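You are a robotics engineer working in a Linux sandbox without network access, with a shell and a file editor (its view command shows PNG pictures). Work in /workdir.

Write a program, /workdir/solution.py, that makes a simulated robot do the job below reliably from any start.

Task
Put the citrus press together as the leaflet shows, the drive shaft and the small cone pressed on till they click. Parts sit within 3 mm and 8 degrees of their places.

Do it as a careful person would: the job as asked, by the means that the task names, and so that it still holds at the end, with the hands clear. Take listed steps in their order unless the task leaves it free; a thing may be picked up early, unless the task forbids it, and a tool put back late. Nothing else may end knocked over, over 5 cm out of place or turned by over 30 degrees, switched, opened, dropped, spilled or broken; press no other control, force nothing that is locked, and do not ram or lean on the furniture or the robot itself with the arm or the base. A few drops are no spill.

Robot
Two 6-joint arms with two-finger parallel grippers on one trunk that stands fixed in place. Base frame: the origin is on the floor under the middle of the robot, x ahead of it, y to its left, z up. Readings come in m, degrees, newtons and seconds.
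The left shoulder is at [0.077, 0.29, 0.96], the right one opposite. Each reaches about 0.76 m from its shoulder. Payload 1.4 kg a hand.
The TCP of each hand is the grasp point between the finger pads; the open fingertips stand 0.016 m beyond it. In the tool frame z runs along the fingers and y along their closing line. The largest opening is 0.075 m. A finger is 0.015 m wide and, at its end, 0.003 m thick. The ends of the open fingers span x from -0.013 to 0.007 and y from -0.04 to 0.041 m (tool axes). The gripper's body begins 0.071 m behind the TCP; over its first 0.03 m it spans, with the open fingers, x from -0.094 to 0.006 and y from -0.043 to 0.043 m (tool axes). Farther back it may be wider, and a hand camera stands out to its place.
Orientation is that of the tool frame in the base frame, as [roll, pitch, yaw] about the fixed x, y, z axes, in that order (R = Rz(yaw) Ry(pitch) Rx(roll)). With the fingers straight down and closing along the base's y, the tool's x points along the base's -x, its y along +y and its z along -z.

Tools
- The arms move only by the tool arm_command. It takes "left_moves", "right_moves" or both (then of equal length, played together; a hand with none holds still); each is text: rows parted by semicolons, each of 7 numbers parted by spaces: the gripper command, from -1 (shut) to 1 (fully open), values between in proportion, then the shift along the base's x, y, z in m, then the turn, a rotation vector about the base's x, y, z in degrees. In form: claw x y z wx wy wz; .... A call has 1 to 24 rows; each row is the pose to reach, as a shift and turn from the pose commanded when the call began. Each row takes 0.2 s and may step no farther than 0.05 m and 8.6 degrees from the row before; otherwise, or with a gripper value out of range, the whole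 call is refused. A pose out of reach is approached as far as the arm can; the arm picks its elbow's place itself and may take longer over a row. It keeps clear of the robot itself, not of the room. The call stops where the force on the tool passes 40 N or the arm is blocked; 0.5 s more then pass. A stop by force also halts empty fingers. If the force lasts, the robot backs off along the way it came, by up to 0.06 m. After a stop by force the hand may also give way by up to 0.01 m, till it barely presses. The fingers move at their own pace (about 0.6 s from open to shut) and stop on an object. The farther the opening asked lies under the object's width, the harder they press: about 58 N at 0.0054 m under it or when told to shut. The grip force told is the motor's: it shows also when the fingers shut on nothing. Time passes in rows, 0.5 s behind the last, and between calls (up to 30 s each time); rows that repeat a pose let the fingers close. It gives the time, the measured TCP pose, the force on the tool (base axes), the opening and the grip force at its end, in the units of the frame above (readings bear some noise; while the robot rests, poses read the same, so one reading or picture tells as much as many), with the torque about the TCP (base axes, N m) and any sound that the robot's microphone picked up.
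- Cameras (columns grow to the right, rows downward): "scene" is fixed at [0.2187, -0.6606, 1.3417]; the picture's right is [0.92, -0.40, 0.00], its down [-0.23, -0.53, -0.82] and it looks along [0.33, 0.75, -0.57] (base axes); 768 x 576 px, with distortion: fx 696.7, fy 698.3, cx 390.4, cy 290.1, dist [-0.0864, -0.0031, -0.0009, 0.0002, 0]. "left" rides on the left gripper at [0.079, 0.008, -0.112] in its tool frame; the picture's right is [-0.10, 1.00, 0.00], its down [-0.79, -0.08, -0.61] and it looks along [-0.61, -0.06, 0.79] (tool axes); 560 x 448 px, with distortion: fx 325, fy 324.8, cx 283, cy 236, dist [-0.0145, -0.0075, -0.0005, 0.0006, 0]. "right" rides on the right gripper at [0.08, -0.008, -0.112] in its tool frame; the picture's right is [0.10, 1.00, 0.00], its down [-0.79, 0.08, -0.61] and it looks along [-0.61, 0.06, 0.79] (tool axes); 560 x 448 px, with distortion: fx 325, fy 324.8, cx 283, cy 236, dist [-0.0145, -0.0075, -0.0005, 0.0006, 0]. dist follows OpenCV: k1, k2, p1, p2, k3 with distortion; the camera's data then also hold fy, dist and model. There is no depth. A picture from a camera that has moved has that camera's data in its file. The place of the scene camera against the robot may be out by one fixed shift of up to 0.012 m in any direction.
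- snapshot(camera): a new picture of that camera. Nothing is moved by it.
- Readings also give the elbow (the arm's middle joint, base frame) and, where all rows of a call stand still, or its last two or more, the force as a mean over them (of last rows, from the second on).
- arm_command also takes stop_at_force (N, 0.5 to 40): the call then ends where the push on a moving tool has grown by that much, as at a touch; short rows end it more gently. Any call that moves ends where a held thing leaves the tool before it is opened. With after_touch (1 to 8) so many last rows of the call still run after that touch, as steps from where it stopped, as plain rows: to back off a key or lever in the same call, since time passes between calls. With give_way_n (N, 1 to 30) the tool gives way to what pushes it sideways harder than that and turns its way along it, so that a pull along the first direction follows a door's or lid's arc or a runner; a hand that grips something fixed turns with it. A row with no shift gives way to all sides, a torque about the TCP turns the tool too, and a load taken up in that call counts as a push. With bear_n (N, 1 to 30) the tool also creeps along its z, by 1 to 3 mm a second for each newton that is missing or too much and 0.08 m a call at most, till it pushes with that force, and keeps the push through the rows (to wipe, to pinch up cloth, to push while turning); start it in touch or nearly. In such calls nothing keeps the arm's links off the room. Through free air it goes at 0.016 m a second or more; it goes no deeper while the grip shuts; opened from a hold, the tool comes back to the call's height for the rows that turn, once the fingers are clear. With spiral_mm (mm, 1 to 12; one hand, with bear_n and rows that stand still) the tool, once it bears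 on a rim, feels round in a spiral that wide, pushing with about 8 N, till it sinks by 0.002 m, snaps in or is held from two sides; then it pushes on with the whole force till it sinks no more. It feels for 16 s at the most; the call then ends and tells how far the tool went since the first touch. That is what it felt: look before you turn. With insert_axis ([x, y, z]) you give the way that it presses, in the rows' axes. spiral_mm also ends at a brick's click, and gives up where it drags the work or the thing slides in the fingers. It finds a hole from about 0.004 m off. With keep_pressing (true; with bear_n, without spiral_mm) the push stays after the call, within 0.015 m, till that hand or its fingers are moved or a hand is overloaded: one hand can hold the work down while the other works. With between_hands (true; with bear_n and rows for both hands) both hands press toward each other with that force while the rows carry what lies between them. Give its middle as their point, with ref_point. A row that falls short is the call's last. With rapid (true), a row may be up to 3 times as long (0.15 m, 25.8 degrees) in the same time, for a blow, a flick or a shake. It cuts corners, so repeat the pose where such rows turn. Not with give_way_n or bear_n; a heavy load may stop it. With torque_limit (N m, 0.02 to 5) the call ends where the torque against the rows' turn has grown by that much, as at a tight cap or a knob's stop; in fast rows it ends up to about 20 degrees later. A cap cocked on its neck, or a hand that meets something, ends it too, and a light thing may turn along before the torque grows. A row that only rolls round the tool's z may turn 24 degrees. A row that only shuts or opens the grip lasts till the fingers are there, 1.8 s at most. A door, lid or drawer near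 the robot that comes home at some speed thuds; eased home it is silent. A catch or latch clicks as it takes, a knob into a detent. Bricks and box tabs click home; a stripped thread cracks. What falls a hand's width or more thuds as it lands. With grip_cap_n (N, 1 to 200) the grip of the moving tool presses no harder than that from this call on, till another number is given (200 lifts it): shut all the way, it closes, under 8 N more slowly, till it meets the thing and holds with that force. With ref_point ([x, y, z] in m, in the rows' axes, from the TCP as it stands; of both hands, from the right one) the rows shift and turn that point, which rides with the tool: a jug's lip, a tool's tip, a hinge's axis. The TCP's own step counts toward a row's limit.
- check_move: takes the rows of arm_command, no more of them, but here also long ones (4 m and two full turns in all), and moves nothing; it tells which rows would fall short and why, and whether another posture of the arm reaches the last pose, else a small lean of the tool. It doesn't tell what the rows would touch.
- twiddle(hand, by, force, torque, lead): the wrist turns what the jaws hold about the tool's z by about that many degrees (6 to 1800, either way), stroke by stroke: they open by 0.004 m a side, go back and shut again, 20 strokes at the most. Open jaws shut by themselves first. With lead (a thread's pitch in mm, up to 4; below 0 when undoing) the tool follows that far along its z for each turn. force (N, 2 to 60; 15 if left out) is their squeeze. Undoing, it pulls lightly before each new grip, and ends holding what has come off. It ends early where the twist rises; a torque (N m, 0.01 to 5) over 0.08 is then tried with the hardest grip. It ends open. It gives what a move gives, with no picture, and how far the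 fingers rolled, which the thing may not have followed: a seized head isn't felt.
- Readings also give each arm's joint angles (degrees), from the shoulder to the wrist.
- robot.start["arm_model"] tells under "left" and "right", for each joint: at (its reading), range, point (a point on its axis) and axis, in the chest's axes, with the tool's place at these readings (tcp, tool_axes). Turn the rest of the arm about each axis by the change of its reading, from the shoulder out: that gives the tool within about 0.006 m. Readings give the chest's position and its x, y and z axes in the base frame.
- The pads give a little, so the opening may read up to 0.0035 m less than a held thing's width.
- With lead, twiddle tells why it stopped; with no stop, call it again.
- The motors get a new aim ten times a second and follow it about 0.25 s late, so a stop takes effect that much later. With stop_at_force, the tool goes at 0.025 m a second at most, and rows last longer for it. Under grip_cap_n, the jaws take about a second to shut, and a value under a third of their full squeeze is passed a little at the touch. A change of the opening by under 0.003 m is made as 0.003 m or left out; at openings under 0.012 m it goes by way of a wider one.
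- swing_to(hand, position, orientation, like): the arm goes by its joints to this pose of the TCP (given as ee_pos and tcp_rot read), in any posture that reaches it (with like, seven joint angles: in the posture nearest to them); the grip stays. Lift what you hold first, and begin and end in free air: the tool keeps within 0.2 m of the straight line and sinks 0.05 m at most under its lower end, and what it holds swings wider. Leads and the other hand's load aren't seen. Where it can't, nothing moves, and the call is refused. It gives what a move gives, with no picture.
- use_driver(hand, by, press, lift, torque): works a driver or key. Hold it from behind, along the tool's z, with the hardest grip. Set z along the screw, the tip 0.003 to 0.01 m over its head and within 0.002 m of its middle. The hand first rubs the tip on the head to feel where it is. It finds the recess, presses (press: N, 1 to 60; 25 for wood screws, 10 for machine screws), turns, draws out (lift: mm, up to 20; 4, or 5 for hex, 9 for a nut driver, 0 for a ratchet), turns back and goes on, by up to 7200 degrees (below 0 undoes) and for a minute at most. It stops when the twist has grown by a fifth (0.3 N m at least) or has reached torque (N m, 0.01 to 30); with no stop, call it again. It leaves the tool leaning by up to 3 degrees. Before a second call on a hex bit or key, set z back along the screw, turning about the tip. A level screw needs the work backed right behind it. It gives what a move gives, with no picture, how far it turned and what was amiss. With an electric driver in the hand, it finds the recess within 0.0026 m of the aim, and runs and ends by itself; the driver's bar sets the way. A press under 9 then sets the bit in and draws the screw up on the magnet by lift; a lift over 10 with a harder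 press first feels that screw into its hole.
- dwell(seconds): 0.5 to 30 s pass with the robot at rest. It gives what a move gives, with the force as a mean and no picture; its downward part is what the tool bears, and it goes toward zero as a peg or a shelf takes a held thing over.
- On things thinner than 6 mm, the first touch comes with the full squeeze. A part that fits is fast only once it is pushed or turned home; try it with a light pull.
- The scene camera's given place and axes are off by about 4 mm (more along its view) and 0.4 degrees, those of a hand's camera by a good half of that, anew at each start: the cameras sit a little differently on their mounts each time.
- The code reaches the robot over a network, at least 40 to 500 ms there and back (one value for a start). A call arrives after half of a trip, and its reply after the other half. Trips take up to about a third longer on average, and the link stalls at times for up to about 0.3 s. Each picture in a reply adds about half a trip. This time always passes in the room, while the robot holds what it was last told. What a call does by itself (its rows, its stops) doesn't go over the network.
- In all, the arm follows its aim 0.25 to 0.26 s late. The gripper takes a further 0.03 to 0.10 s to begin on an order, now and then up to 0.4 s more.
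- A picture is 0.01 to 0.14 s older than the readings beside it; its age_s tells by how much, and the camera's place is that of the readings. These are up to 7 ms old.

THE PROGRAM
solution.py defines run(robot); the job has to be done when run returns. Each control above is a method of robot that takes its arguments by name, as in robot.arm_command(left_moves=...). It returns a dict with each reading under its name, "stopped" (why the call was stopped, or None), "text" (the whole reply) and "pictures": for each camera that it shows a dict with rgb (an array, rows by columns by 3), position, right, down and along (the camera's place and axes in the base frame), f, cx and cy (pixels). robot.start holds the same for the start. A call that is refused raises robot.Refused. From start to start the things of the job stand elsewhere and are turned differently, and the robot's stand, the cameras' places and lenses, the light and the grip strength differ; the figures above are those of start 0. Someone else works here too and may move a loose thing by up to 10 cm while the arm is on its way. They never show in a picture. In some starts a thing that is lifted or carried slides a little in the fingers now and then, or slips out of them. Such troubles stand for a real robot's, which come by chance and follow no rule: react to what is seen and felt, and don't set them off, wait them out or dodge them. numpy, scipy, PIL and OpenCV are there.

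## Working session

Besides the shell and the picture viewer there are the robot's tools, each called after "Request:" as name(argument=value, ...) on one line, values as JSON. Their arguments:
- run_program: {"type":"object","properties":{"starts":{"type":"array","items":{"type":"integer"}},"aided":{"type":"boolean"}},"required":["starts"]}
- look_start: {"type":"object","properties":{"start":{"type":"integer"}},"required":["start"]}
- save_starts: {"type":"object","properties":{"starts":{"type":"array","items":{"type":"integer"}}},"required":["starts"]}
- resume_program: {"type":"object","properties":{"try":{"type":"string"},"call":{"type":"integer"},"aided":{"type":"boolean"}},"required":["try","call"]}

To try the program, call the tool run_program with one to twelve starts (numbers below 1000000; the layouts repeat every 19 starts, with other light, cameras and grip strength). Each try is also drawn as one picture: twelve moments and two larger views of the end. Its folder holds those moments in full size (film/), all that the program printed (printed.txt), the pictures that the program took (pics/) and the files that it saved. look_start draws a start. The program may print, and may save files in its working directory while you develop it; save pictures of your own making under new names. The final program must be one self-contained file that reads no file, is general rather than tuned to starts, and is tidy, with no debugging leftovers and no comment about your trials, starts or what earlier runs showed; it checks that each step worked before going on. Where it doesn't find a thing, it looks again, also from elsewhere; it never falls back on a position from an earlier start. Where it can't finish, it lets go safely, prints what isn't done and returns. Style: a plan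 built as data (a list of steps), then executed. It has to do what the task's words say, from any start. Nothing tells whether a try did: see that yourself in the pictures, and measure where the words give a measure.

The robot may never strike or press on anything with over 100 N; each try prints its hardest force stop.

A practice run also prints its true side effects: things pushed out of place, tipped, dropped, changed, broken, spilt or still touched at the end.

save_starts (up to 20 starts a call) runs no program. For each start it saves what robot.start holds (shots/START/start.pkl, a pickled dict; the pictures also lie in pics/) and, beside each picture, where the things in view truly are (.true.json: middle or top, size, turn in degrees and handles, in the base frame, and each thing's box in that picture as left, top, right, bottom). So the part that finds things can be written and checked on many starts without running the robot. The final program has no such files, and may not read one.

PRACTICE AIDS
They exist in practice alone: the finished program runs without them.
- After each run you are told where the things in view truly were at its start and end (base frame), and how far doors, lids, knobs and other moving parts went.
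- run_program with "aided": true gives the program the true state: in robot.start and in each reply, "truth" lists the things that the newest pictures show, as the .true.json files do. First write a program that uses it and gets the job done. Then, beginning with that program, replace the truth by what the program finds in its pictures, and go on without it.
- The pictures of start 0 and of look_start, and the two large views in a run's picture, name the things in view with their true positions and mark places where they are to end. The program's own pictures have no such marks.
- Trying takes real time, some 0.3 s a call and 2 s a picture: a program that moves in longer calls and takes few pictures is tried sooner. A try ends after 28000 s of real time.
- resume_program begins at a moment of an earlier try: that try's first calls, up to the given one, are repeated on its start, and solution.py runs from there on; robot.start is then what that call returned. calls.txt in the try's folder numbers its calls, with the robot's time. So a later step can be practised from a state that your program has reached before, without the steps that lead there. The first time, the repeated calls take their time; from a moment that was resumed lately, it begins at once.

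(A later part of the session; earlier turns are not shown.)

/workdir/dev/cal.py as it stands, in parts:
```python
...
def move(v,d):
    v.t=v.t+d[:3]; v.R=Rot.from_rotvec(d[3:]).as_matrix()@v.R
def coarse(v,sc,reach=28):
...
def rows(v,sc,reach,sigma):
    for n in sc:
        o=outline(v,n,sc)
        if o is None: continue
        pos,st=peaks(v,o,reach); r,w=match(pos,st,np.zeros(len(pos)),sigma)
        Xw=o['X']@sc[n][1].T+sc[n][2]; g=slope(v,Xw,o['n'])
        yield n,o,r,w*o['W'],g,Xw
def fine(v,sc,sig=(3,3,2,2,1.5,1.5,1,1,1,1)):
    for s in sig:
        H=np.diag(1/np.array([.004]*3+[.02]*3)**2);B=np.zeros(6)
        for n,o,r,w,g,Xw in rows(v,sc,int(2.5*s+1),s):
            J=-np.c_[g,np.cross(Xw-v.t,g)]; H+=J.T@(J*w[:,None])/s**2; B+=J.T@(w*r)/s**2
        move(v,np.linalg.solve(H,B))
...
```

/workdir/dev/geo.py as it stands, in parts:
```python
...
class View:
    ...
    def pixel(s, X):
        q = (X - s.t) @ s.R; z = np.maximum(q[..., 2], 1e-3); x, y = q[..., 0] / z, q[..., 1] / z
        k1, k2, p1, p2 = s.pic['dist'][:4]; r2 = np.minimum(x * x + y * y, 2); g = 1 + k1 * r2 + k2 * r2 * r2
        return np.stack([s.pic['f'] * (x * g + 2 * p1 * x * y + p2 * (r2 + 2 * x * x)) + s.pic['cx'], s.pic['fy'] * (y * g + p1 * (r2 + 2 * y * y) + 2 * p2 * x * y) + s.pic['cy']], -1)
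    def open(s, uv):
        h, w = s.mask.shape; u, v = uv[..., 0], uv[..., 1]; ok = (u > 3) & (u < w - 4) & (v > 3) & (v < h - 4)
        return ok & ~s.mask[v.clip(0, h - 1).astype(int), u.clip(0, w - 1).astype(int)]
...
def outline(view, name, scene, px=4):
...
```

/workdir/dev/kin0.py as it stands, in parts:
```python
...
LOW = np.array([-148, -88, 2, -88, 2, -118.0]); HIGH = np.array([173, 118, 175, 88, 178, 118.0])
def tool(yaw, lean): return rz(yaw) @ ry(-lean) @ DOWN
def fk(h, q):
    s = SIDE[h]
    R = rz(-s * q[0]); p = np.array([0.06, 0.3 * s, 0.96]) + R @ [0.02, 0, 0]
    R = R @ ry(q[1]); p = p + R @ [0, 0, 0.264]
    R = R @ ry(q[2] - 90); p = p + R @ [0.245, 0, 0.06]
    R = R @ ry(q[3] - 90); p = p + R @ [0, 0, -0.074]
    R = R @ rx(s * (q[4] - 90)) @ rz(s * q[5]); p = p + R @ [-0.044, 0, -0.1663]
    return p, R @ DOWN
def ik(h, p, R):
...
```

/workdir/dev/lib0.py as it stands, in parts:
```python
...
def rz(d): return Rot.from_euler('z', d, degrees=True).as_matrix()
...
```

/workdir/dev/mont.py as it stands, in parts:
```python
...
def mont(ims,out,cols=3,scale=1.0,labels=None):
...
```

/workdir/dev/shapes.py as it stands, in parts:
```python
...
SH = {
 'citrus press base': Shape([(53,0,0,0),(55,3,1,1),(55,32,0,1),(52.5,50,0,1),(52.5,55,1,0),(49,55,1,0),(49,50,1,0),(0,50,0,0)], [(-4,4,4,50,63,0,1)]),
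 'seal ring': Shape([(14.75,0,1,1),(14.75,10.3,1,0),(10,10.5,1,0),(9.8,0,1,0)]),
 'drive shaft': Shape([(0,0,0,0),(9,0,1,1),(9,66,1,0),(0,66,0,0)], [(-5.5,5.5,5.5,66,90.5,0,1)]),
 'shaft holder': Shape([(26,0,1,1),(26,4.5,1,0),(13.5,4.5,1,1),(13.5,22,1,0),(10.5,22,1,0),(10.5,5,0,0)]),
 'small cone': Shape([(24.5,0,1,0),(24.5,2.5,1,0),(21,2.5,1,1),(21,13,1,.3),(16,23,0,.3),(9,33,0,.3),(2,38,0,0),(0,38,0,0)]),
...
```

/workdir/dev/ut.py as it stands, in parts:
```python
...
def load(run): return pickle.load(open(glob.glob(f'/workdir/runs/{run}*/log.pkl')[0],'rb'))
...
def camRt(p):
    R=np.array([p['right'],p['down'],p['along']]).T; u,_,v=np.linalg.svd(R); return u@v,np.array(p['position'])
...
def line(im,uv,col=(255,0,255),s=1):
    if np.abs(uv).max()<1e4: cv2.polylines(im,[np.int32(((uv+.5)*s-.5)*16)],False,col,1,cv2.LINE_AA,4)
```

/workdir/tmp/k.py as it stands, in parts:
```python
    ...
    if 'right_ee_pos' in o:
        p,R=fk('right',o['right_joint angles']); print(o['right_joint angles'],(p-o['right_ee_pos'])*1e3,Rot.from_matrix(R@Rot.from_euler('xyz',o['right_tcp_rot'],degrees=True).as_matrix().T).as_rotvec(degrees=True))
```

View /workdir/tmp/a.png

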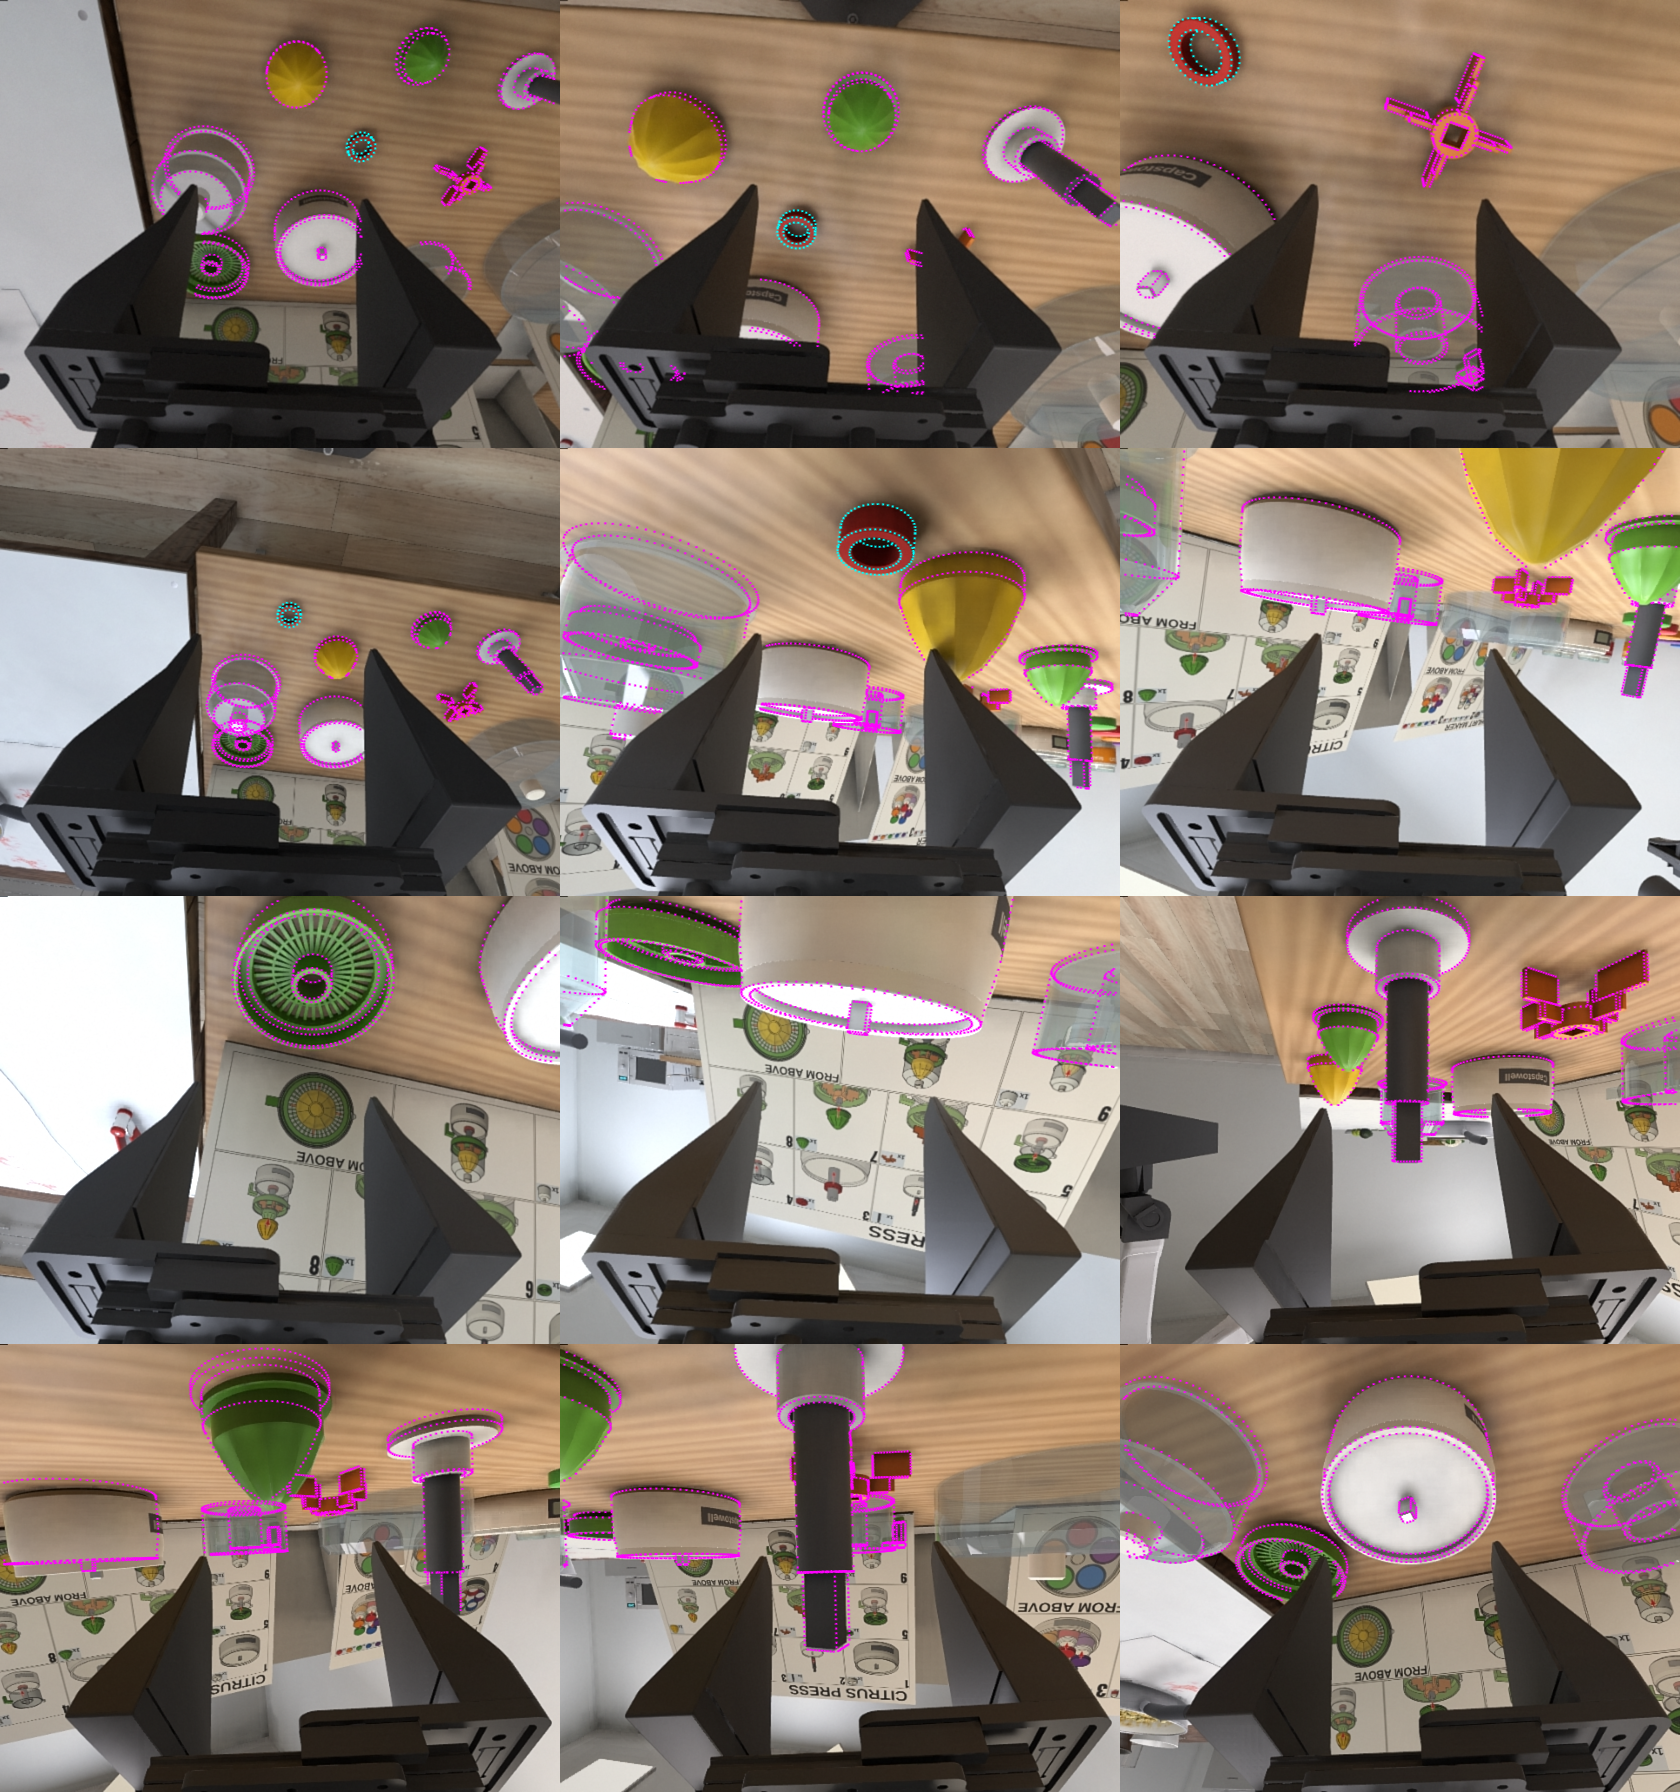

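```bash
cd /workdir; cat > dev/ba.py <<'E'
from cal import *
import scipy.sparse as sp, scipy.sparse.linalg as sl, copy
def rebuild(sh):
    d=np.diff(sh.rz,axis=0); sh.normal=np.c_[d[:,1],-d[:,0]]/np.linalg.norm(d,axis=1)[:,None]
def ba(out,sigs,geom=True):
    base={}
    for run,q,v,sc in out:
        for n in sc:
            key=(run,n,tuple(np.round(q['T'][n]['centre'],3)))
            if key not in base: base[key]=[sc[n][1].copy(),sc[n][2].copy(),np.zeros(3)]
    for s in sigs:
        idx={};pri=[]
        def var(k,sd):
            if k not in idx: idx[k]=len(pri); pri.extend(sd)
            return idx[k]
        I,Jc,V,B=[],[],[],[];m=0;stats={}
        for vi,(run,q,v,sc) in enumerate(out):
            for n in sc:
                b=base[(run,n,tuple(np.round(q['T'][n]['centre'],3)))]; sc[n]=(SH[n],rz(np.degrees(b[2][2]))@b[0],b[1]+[*b[2][:2],0])
            for n,o,r,w,g,Xw in rows(v,sc,int(2.5*s+1),s):
                sw=np.sqrt(w)/s; R,t=sc[n][1:]; sh=SH[n]; N=len(r); rr=m+np.arange(N); m+=N; B.append(r*sw)
                def add(col,val,sel=slice(None)): I.append(rr[sel]);Jc.append(np.full(len(rr[sel]),col));V.append((val*sw)[sel])
                c=var(('v',vi),[.004]*3+[.02]*3); J=-np.c_[g,np.cross(Xw-v.t,g)]
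                for k in range(6): add(c+k,J[:,k])
                c=var(('p',run,n,tuple(np.round(q['T'][n]['centre'],3))),[.0001,.0001,.004] if n!='juice jug' else [.002,.002,.004])
                add(c,g[:,0]);add(c+1,g[:,1]);add(c+2,np.cross(Xw-t,g)[:,2])
                gl=g@R; X=o['X']; gr=(gl[:,:2]*X[:,:2]).sum(1)/np.linalg.norm(X[:,:2],axis=1).clip(1e-6)
                for G in np.unique(o['G']):
                    sel=o['G']==G; st=stats.setdefault((n,G),[0,0,0]); st[0]+=sel.sum(); st[1]+=(w/o['W'])[sel].sum(); st[2]+=(w/o['W']*r*r)[sel].sum()
                    if not geom: continue
                    if G<100:
                        c=var(('g',n,G),[.0004,.0004 if sh.rz[G,1]>0 else 1e-6]); add(c,gr,sel); add(c+1,gl[:,2],sel)
                    elif G<200:
                        i=G-100; f=(X[:,2]-sh.rz[i,1])/(sh.rz[i+1,1]-sh.rz[i,1])
                        add(var(('g',n,i),[.0004,.0004 if sh.rz[i,1]>0 else 1e-6]),gr*(1-f),sel); add(var(('g',n,i+1),[.0004,.0004]),gr*f,sel)
                    else:
                        b=G-200; Rb,cb,hb,_=sh.boxes[b]; u=(X@Rb-cb)/hb; gb=gl@Rb; bb=b%2 if n=='pulp wiper' and b<8 else b
                        c=var(('b',n,bb),[.0004]*5)
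                        add(c,gb[:,0]*(1-u[:,0])/2,sel);add(c+1,gb[:,0]*(1+u[:,0])/2,sel);add(c+2,gb[:,1]*u[:,1],sel);add(c+3,gb[:,2]*(1-u[:,2])/2,sel);add(c+4,gb[:,2]*(1+u[:,2])/2,sel)
        A=sp.csr_matrix((np.concatenate(V),(np.concatenate(I),np.concatenate(Jc))),shape=(m,len(pri))); pri=np.array(pri); x0=np.zeros(len(pri))
        for k,c in idx.items():
            if k[0]=='p': x0[c:c+3]=base[k[1:]][2]
        d=np.linalg.solve((A.T@A).toarray()+np.diag(1/pri**2),A.T@np.concatenate(B)-x0/pri**2)
        for k,c in idx.items():
            if k[0]=='v': move(out[k[1]][2],d[c:c+6])
            if k[0]=='p': base[k[1:]][2]+=d[c:c+3]
            if k[0]=='g': SH[k[1]].rz[k[2]]+=d[c:c+2]
            if k[0]=='b':
                for b,(Rb,cb,hb,_) in enumerate(SH[k[1]].boxes):
                    if (b%2 if k[1]=='pulp wiper' and b<8 else b)==k[2]:
                        e=d[c:c+5]; cb+=[(e[0]+e[1])/2,0,(e[3]+e[4])/2]; hb+=[(e[1]-e[0])/2,e[2],(e[4]-e[3])/2]
        for sh in SH.values(): rebuild(sh)
    for n,sh in SH.items():
        f=lambda G: (lambda s:'%.2f/%.2f'%(s[1]/s[0],np.sqrt(s[2]/s[1])))(stats[n,G]) if (n,G) in stats else '-'
        print(n,' '.join('(%.1f,%.1f %s %s)'%(*p*1e3,f(i),f(100+i)) for i,p in enumerate(sh.rz)))
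        for b,(Rb,c,h,_) in enumerate(sh.boxes):
            if b<2 or b==8: print('    box',np.round(np.array([c[0]-h[0],c[0]+h[0],h[1],c[2]-h[2],c[2]+h[2]])*1e3,1),f(200+b))
    return base
E
cat > tmp/f.py <<'E'
import sys; sys.path.insert(0,'dev')
from ba import *
exec(open('dev/lib0.py').read().split('class Bot')[0]); exec(open('dev/kin0.py').read())
out=pickle.load(open('tmp/views.pkl','rb'))
for run,q,v,sc in out:
    if q['cam']=='scene': continue
    h=q['cam']; rd=q['rd']; R0,t0=camRt(q['pic']); Rt=Rot.from_euler('xyz',rd[h+'_tcp_rot'],degrees=True).as_matrix(); pt=np.array(rd[h+'_ee_pos'])
    dR=v.R@R0.T; p=v.t+dR@(pt-t0); LOW[:]=-999;HIGH[:]=999
    qa=ik(h,pt,Rt); qb=ik(h,p,dR@Rt)
    print(run,h[0],np.round(qa).astype(int),np.round((p-pt)*1e3,1),np.round(Rot.from_matrix(dR).as_rotvec(degrees=True),1),None if qb is None else np.round(qb-qa,1))
E
python3 tmp/f.py
```

```text
003 r [29 12 92 76 90 29] [-2.5 -2.8  1.3] [ 0.7  2.7 -1.5] [-1.4  1.  -1.   2.1 -1.9  0.1]
003 l [42 13 85 82 90 42] [-2.4 -0.4  3.5] [-0.1 -0.7 -2.1] [ 0.7 -0.6 -0.2  0.2  0.4 -1.3]
003 r [ 31  24 115  42  90  31] [-1.4 -6.7 -0.4] [ 1.6  3.1 -1.4] [-2.5  0.9 -0.5  1.5 -2.9 -1.1]
003 r [35 44 83 53 90 36] [-0.8 -8.3 -0.1] [ 0.5  2.6 -1.5] [-1.7  0.6 -0.5  1.8 -1.9 -0.2]
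003 r [48 32 95 54 90 48] [  0.5 -10.8  -0.7] [ 0.4  3.4 -1.3] [-2.4  0.4  0.3  1.4 -2.7 -1.1]
003 r [27 53 60 68 90 27] [-2.8 -5.1  1.5] [ 1.1  2.1 -1.3] [-1.2  0.2 -0.2  1.4 -2.   0.1]
003 r [12 32 89 58 90 12] [-2.  -0.6  1.5] [ 2.   2.5 -1.2] [-1.2  1.4 -2.1  2.8 -2.5  0. ]
003 r [ 9 59 45 76 90  9] [-4.5  1.5  1.2] [ 0.5  1.2 -1.9] [-0.1  0.1 -0.2  1.3 -0.7  1.8]
003 r [43 77 18 84 89 43] [-1.6 -9.9 -1.9] [-0.4  3.5 -1.4] None
003 r [ 30  29  71  48 107  26] [11.6  2.1  6.8] [-1.8  7.2  0.5] [ -1.2  12.8 -24.7  18.8  -2.5  -0.7]
003 r [ 42  60  16  76 112  35] [13.7 -4.8 -5.2] [-1.   8.  -0.1] None
003 r [ 30  30  84  35 107  25] [-6.4 -6.  -5.9] [1.2 2.3 0.6] [-1.2 -0.6  1.6  0.4 -2.8 -0.4]
004 r [42 13 81 86 90 42] [ 4.2 -2.2 -3.9] [-2.1 -1.   1.7] [ 0.5  1.1 -0.6  0.1  2.3 -1.2]
004 l [13 19 83 78 90 13] [-5.2  0.1 -0.3] [-3.4  3.1  2.9] [-2.   0.8 -0.4  1.8 -4.   0.8]
004 r [ 40  55  64  65  91 -15] [ 6.6  0.1 -3.4] [-2.1 -0.1  2.1] [ 0.3  3.1 -4.7  2.8  1.8 -1.6]
004 r [ 37  33 106  22  81 -26] [ 5.  -0.9 -3. ] [-2.3 -0.5  1.2] [ 0.3  1.7 -2.2  1.8  1.7 -1.5]
004 r [ 36  22 133 -17  90   0] [ 5.4 -2.6 -3.1] [-2.6 -1.1  0.2] [ 0.3  1.2 -1.2  0.6  2.2 -1.7]
004 r [ 41  24 150 -51 104   9] [ 6.3 -3.3 -2.1] [-2.7 -0.9 -0.3] [-0.1  0.9 -1.4  1.   1.6 -2.1]
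004 r [ 39  45  75  46  71 -52] [ 3.6  0.4 -4.3] [-2.1 -1.6  1.2] [ 0.7  1.2 -1.4  0.7  2.4 -1.3]
004 r [ 35  31 110  -1  72 -20] [ 4.2 -1.  -4.5] [-2.4 -1.4 -0.1] [ 0.6  1.  -1.   0.7  2.5 -1.4]
004 r [ 38  26 135 -42  87  -2] [ 5.7 -0.6 -4.1] [-2.3 -1.  -0.4] [ 0.3  1.2 -1.4  1.   1.8 -1.7]
004 r [22 37 81 39 92  5] [ 2.9  0.1 -3. ] [-2.6 -0.2  1.2] [ 0.7  1.5 -1.9  1.1  2.1 -1.4]
004 r [ 16  20 115   5  70 -22] [ 2.7  1.1 -3.9] [-2.4 -0.6  0.2] [ 1.   0.9 -0.8  0.3  2.4 -1.1]
004 r [ 13   8 146 -35  71 -10] [ 3.3  0.5 -4.6] [-2.2 -0.8 -0.5] [ 1.1  1.2 -0.4 -0.7  2.5 -1.3]
004 r [19 69 21 67 95 12] [-0.  -7.6 -4.6] [-2.2 -0.7  0.4] [-0.  -3.8  8.7 -5.   2.  -1.3]
004 r [ 23  41  86  11 108  19] [-4.1 -3.5 -4.1] [-2.4 -3.  -0.2] [ 0.9 -1.3  5.  -6.   3.2 -1.6]
004 r [  3  57  70  21  35 -52] [ 3.9  7.6 -4.7] [-2.2 -0.5  0. ] [ 1.3  0.9 -1.6  0.5  2.6 -0.2]
004 r [ 35  48  75  14 100  11] [ 2.  -0.4 -3.2] [-2.9 -1.1  0.5] [ 0.7  1.1 -1.3  0.6  2.3 -1.9]
004 r [ 46  50  81   5 139  39] [ 2.9 -4.6 -1.2] [-3.3 -0.9  0. ] [ 0.1  0.9 -0.4 -1.2  2.1 -3.1]
004 l [ 7 37 92 48 91 28] [-1.7 -0.7 -1.3] [-3.4  3.   2.6] [-1.6  2.  -2.4  2.9 -3.7  1.1]
004 l [ 15  22 116  25  89  -4] [-4.9  4.2 -5.5] [-3.4  3.6  1.6] [-2.5  1.6 -1.   2.1 -4.2  0.3]
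004 l [ 18   8 139  -1 100  14] [ -2.5   2.2 -11.1] [-3.3  3.3  0.2] [-2.6  2.3 -0.8  0.8 -4.8  0.3]
004 l [ -1  14 136   9  45 -62] [-2.1  2.3 -2.6] [-3.6  3.6  0.6] [-2.1  2.8 -2.3  3.5 -3.8 -0.4]
004 l [ 36  52  75  55  91 -16] [-6.4  9.6 -2.6] [0.9 0.4 2.7] [-0.6 -1.1  2.9 -1.   0.4  2.1]
004 l [ 32  29 111  21  85 -14] [-8.   7.9 -3.7] [0.6 2.1 1.5] [-0.6 -0.1  0.8  1.2 -0.4  1. ]
004 l [ 32  15 141 -19  91   1] [-5.5  0.1 -5.8] [ 2.7  0.6 -0.6] [ 1.4  0.7 -0.5  1.7  1.9 -0.7]
004 l [ 51  23 133  -1 148  62] [ 11.3  12.7 -14.7] [-3.8  4.  -0.3] [-5.4  0.1  2.1 -6.2 -7.5 -4.6]
004 l [ 22  61  53  70  93 -43] [-5.2  9.9 -5.5] [-2.2  4.1  3.1] [-2.3  2.6 -3.6  4.1 -3.6  0.4]
004 l [ 12  39  93  29 106  38] [-1.8  1.1 -7.9] [-3.6  3.1  1.3] [-1.7  2.2 -2.6  3.  -4.1  1. ]
004 l [ 16  27 121  -6 105  18] [ -1.7   3.  -11.1] [-2.4  3.7  0.5] [-1.7  2.1 -2.3  3.4 -3.4  1.1]
004 l [ 17  11 157 -45  98   5] [  2.1   0.5 -16. ] [-2.6  3.3 -1.6] [-2.7  3.8 -1.8  0.5 -5.5  0.3]
004 l [ 11  65  25  68  85 -11] [-12.3   2.   -7. ] [-3.7  4.1  0.5] [-1.4 -0.   1.3  2.  -4.4  0.7]
004 l [ 15  49  75  16 105  17] [ -3.5   5.5 -10.2] [-0.6  4.2 -1.5] [-1.2  2.2 -3.6  5.1 -3.  -1.1]
004 l [ 20  47  94 -17 124  21] [-3.  -0.7  0.2] [0.9 0.4 0.7] [ 0.5 -0.1 -0.2  1.   1.3  0.1]
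004 l [30 67 24 70 95 13] [-8.5  9.  -8.2] [-2.1  4.3  1.2] [-1.6 -1.7  5.  -0.6 -3.8  0.8]
004 l [ 37  49  71  28 122  41] [  2.7   9.6 -15.7] [-2.3  3.4  0.2] [-2.2  1.3 -0.2  0.5 -4.4  0.3]
004 l [ 35  36 111 -27 109  12] [ 13.4  -5.9 -19.5] [-0.5  2.6 -1.8] [-1.4  4.7 -5.1  2.2 -3.7 -0. ]
```

```bash
cd /workdir; cat > tmp/g.py <<'E'
import sys; sys.path.insert(0,'dev')
from ba import *
exec(open('dev/kin0.py').read().replace('def tool','DOWN=np.diag([-1.,1,-1])\nry=lambda d:Rot.from_euler("y",d,degrees=True).as_matrix()\nrx=lambda d:Rot.from_euler("x",d,degrees=True).as_matrix()\ndef tool'))
out=pickle.load(open('tmp/views.pkl','rb'))
for run in ['003','004']:
    T={}
    O=[o for o in out if o[0]==run]
    for o in O[::-1]: T.update(o[1]['truth'])
    for o in O: T.update(o[1]['truth']); o[1]['T']=dict(T)
def pred(q,x):
    h=q['cam']; a=np.delete(q['rd'][h+'_joint angles'],2); p0,R0=fk(h,a); p1,R1=fk(h,a+x[:6]); Rc,tc=camRt(q['pic']); dR=R1@R0.T
    return dR@Rc,p1+dR@(tc-p0)
for run,h in [('003','right'),('004','right'),('004','left')]:
    O=[o for o in out if o[0]==run and o[1]['cam']==h]
    def f(x):
        r=[]
        for _,q,v,sc in O:
            R,t=pred(q,x); r+=[(t-v.t)*1e3/2,Rot.from_matrix(R@v.R.T).as_rotvec(degrees=True)/0.4]
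        return np.concatenate(r+[x/3])
    x=least_squares(f,np.zeros(6),loss='cauchy').x; print(run,h,x)
    for _,q,v,sc in O:
        v.R,v.t=pred(q,x); coarse(v,sc,8); fine(v,sc)
ba(out,[2,2,1.5,1.5,1.2,1.2,1,1,1,.8,.8,.8])
pickle.dump((out,SH),open('tmp/views2.pkl','wb'))
E
time python3 tmp/g.py
```

```text
003 right [-1.4006  0.9064 -0.9757  2.0213 -2.3163 -0.0771]
004 right [ 0.5049  1.1278 -1.1913  0.6585  2.1813 -1.5063]
004 left [-1.7577  1.5645 -1.6633  2.7334 -3.8654  0.7722]
citrus press base (53.0,0.0 - -) (55.1,5.8 0.76/0.30 0.74/0.42) (55.4,32.0 - 0.75/0.54) (53.5,50.0 - 0.77/0.48) (53.1,56.6 0.78/0.35 -) (48.8,54.5 0.69/0.47 -) (48.8,49.8 0.75/0.33 -) (0.0,50.0 - -)
    box [-4.   3.9  4.1 49.7 62.8] 0.73/0.39
seal ring (14.8,0.8 0.84/0.27 0.85/0.21) (15.0,10.2 0.79/0.39 -) (9.5,10.2 0.81/0.42 -) (9.8,0.8 0.79/0.33 -)
drive shaft (0.0,0.0 - -) (9.1,-0.0 0.79/0.65 0.74/0.42) (8.9,66.2 0.62/0.45 -) (0.0,66.0 - -)
    box [-5.1  5.1  5.  66.4 90.1] 0.65/0.41
shaft holder (25.7,-0.0 0.72/0.43 0.69/0.46) (26.1,5.2 0.80/0.23 -) (13.7,5.2 0.73/0.39 0.70/0.43) (14.0,21.8 0.68/0.38 -) (10.4,22.2 0.72/0.29 -) (10.5,5.0 - -)
small cone (24.5,0.3 0.81/0.28 -) (24.5,2.6 0.79/0.40 -) (20.7,2.9 0.77/0.34 0.71/0.51) (21.0,13.5 0.76/0.44 0.79/0.56) (16.1,23.0 - 0.80/0.44) (8.9,33.0 - 0.83/0.41) (2.4,38.0 - -) (0.0,38.0 - -)
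large cone (28.7,-0.0 0.80/0.37 0.80/0.41) (29.1,11.9 0.79/0.34 0.76/0.60) (23.5,26.0 - 0.73/0.65) (13.7,41.0 - 0.77/0.56) (2.8,49.5 - -) (0.0,49.5 - -)
pulp wiper (0.0,17.0 - -) (11.9,15.0 0.74/0.38 0.78/0.43) (12.0,27.1 0.76/0.30 -) (0.0,27.0 - -)
    box [11.9 26.9  1.4 15.4 23.8] 0.71/0.40
    box [14.6 36.9  1.3  0.2 15.1] 0.73/0.37
    box [-5.3  5.3  5.3 27.1 27.1] 0.79/0.27
juice jug (18.5,1.0 - -) (47.9,3.6 0.69/0.43 0.63/0.59) (47.7,51.4 0.70/0.51 -) (45.3,51.2 0.70/0.53 -) (48.0,3.6 0.69/0.42 -) (15.6,3.6 0.63/0.46 0.56/0.62) (18.6,43.8 0.70/0.44 -) (15.6,43.7 0.71/0.44 -) (15.5,3.5 0.63/0.49 -)
    box [48.9 71.2  6.8 41.9 49.5] 0.60/0.63
    box [65.3 70.8  7.  13.  42.3] 0.60/0.64
pulp strainer (43.0,0.1 0.62/0.54 -) (45.0,7.0 - -) (50.4,6.8 0.65/0.48 0.65/0.62) (49.4,22.4 0.69/0.52 -) (48.0,23.2 0.74/0.39 -) (48.0,10.0 0.74/0.33 -) (40.3,9.6 0.75/0.33 -) (43.0,3.0 - -) (13.1,2.8 0.68/0.42 0.71/0.42) (13.3,17.9 0.74/0.41 -) (9.6,17.8 0.75/0.33 -) (10.5,-0.0 0.54/0.76 -)
dust cover (50.9,1.5 0.44/0.71 -) (51.5,3.0 - -) (47.1,6.0 0.50/0.67 0.67/0.53) (47.3,61.8 0.68/0.46 0.69/0.37) (35.0,77.9 0.64/0.41 -) (10.8,77.7 0.51/0.57 0.64/0.49) (11.1,92.2 0.59/0.57 -) (9.4,94.2 0.54/0.67 -) (0.0,94.0 - -)
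real	0m38.992s
user	0m37.237s
sys	0m1.883s
```

```bash
cd /workdir; cat > tmp/h.py <<'E'
import sys; sys.path.insert(0,'dev')
from ba import *
out,S2=pickle.load(open('tmp/views2.pkl','rb'))
ims=[]
for n,rm,zm in [('citrus press base',60,68),('juice jug',60,68),('pulp strainer',60,68),('dust cover',60,100)]:
    r,z=np.meshgrid(np.arange(5,rm,.25)/1e3,np.arange(-3,zm,.25)/1e3); acc=np.zeros(r.shape);cnt=np.zeros(r.shape)
    for run,q,v,sc in out:
        if q['cam']=='scene' or n not in sc: continue
        sh,R,t=sc[n]; d=np.linalg.norm(t-v.t)
        if d>0.27: continue
        o=outline(v,n,sc)
        if o is None or len(o['X'])<150: continue
        gx,gy=cv2.Sobel(v.img,-1,1,0,ksize=1)/2,cv2.Sobel(v.img,-1,0,1,ksize=1)/2; G=np.dstack([(gx*gx).sum(2),(gx*gy).sum(2),(gy*gy).sum(2)])
        for a in np.arange(0,2*np.pi,.09):
            X=np.stack([r*np.cos(a),r*np.sin(a),z],-1)+t; uv=v.pixel(X); tn=v.pixel(X+1e-4*np.array([-np.sin(a),np.cos(a),0]))-uv; tn/=np.linalg.norm(tn,axis=2)[...,None]+1e-12
            g=cv2.remap(G,uv[...,0].astype('f4'),uv[...,1].astype('f4'),cv2.INTER_LINEAR); A=g[...,0]*tn[...,1]**2-2*g[...,1]*tn[...,0]*tn[...,1]+g[...,2]*tn[...,0]**2; B=g[...,0]+g[...,2]-A
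            ok=v.open(uv); acc+=ok*A/(A+6*B+60); cnt+=ok
    m=acc/(cnt+20); im=cv2.resize(np.uint8(255*((m-np.percentile(m,20))/(m.max()-np.percentile(m,20))).clip(0,1))[::-1],None,fx=2,fy=2,interpolation=cv2.INTER_CUBIC); im=cv2.cvtColor(im,cv2.COLOR_GRAY2BGR)
    for x in range(10,rm,10): cv2.line(im,(int((x-5)*8),0),(int((x-5)*8),im.shape[0]),(90,0,0),1); cv2.putText(im,str(x),(int((x-5)*8),im.shape[0]-2),0,.4,(0,255,255))
    for y in range(0,zm,10): cv2.line(im,(0,int((zm-y)*8)),(im.shape[1],int((zm-y)*8)),(90,0,0),1); cv2.putText(im,str(y),(0,int((zm-y)*8)),0,.4,(0,255,255))
    for p in S2[n].rz*1e3: cv2.circle(im,(int((p[0]-5)*8),int((zm-p[1])*8)),2,(0,0,255),-1)
    ims.append(im)
mont(ims,'tmp/a.png',4)
E
time python3 tmp/h.py
```

```text
real	0m18.482s
user	0m17.683s
sys	0m0.854s
```

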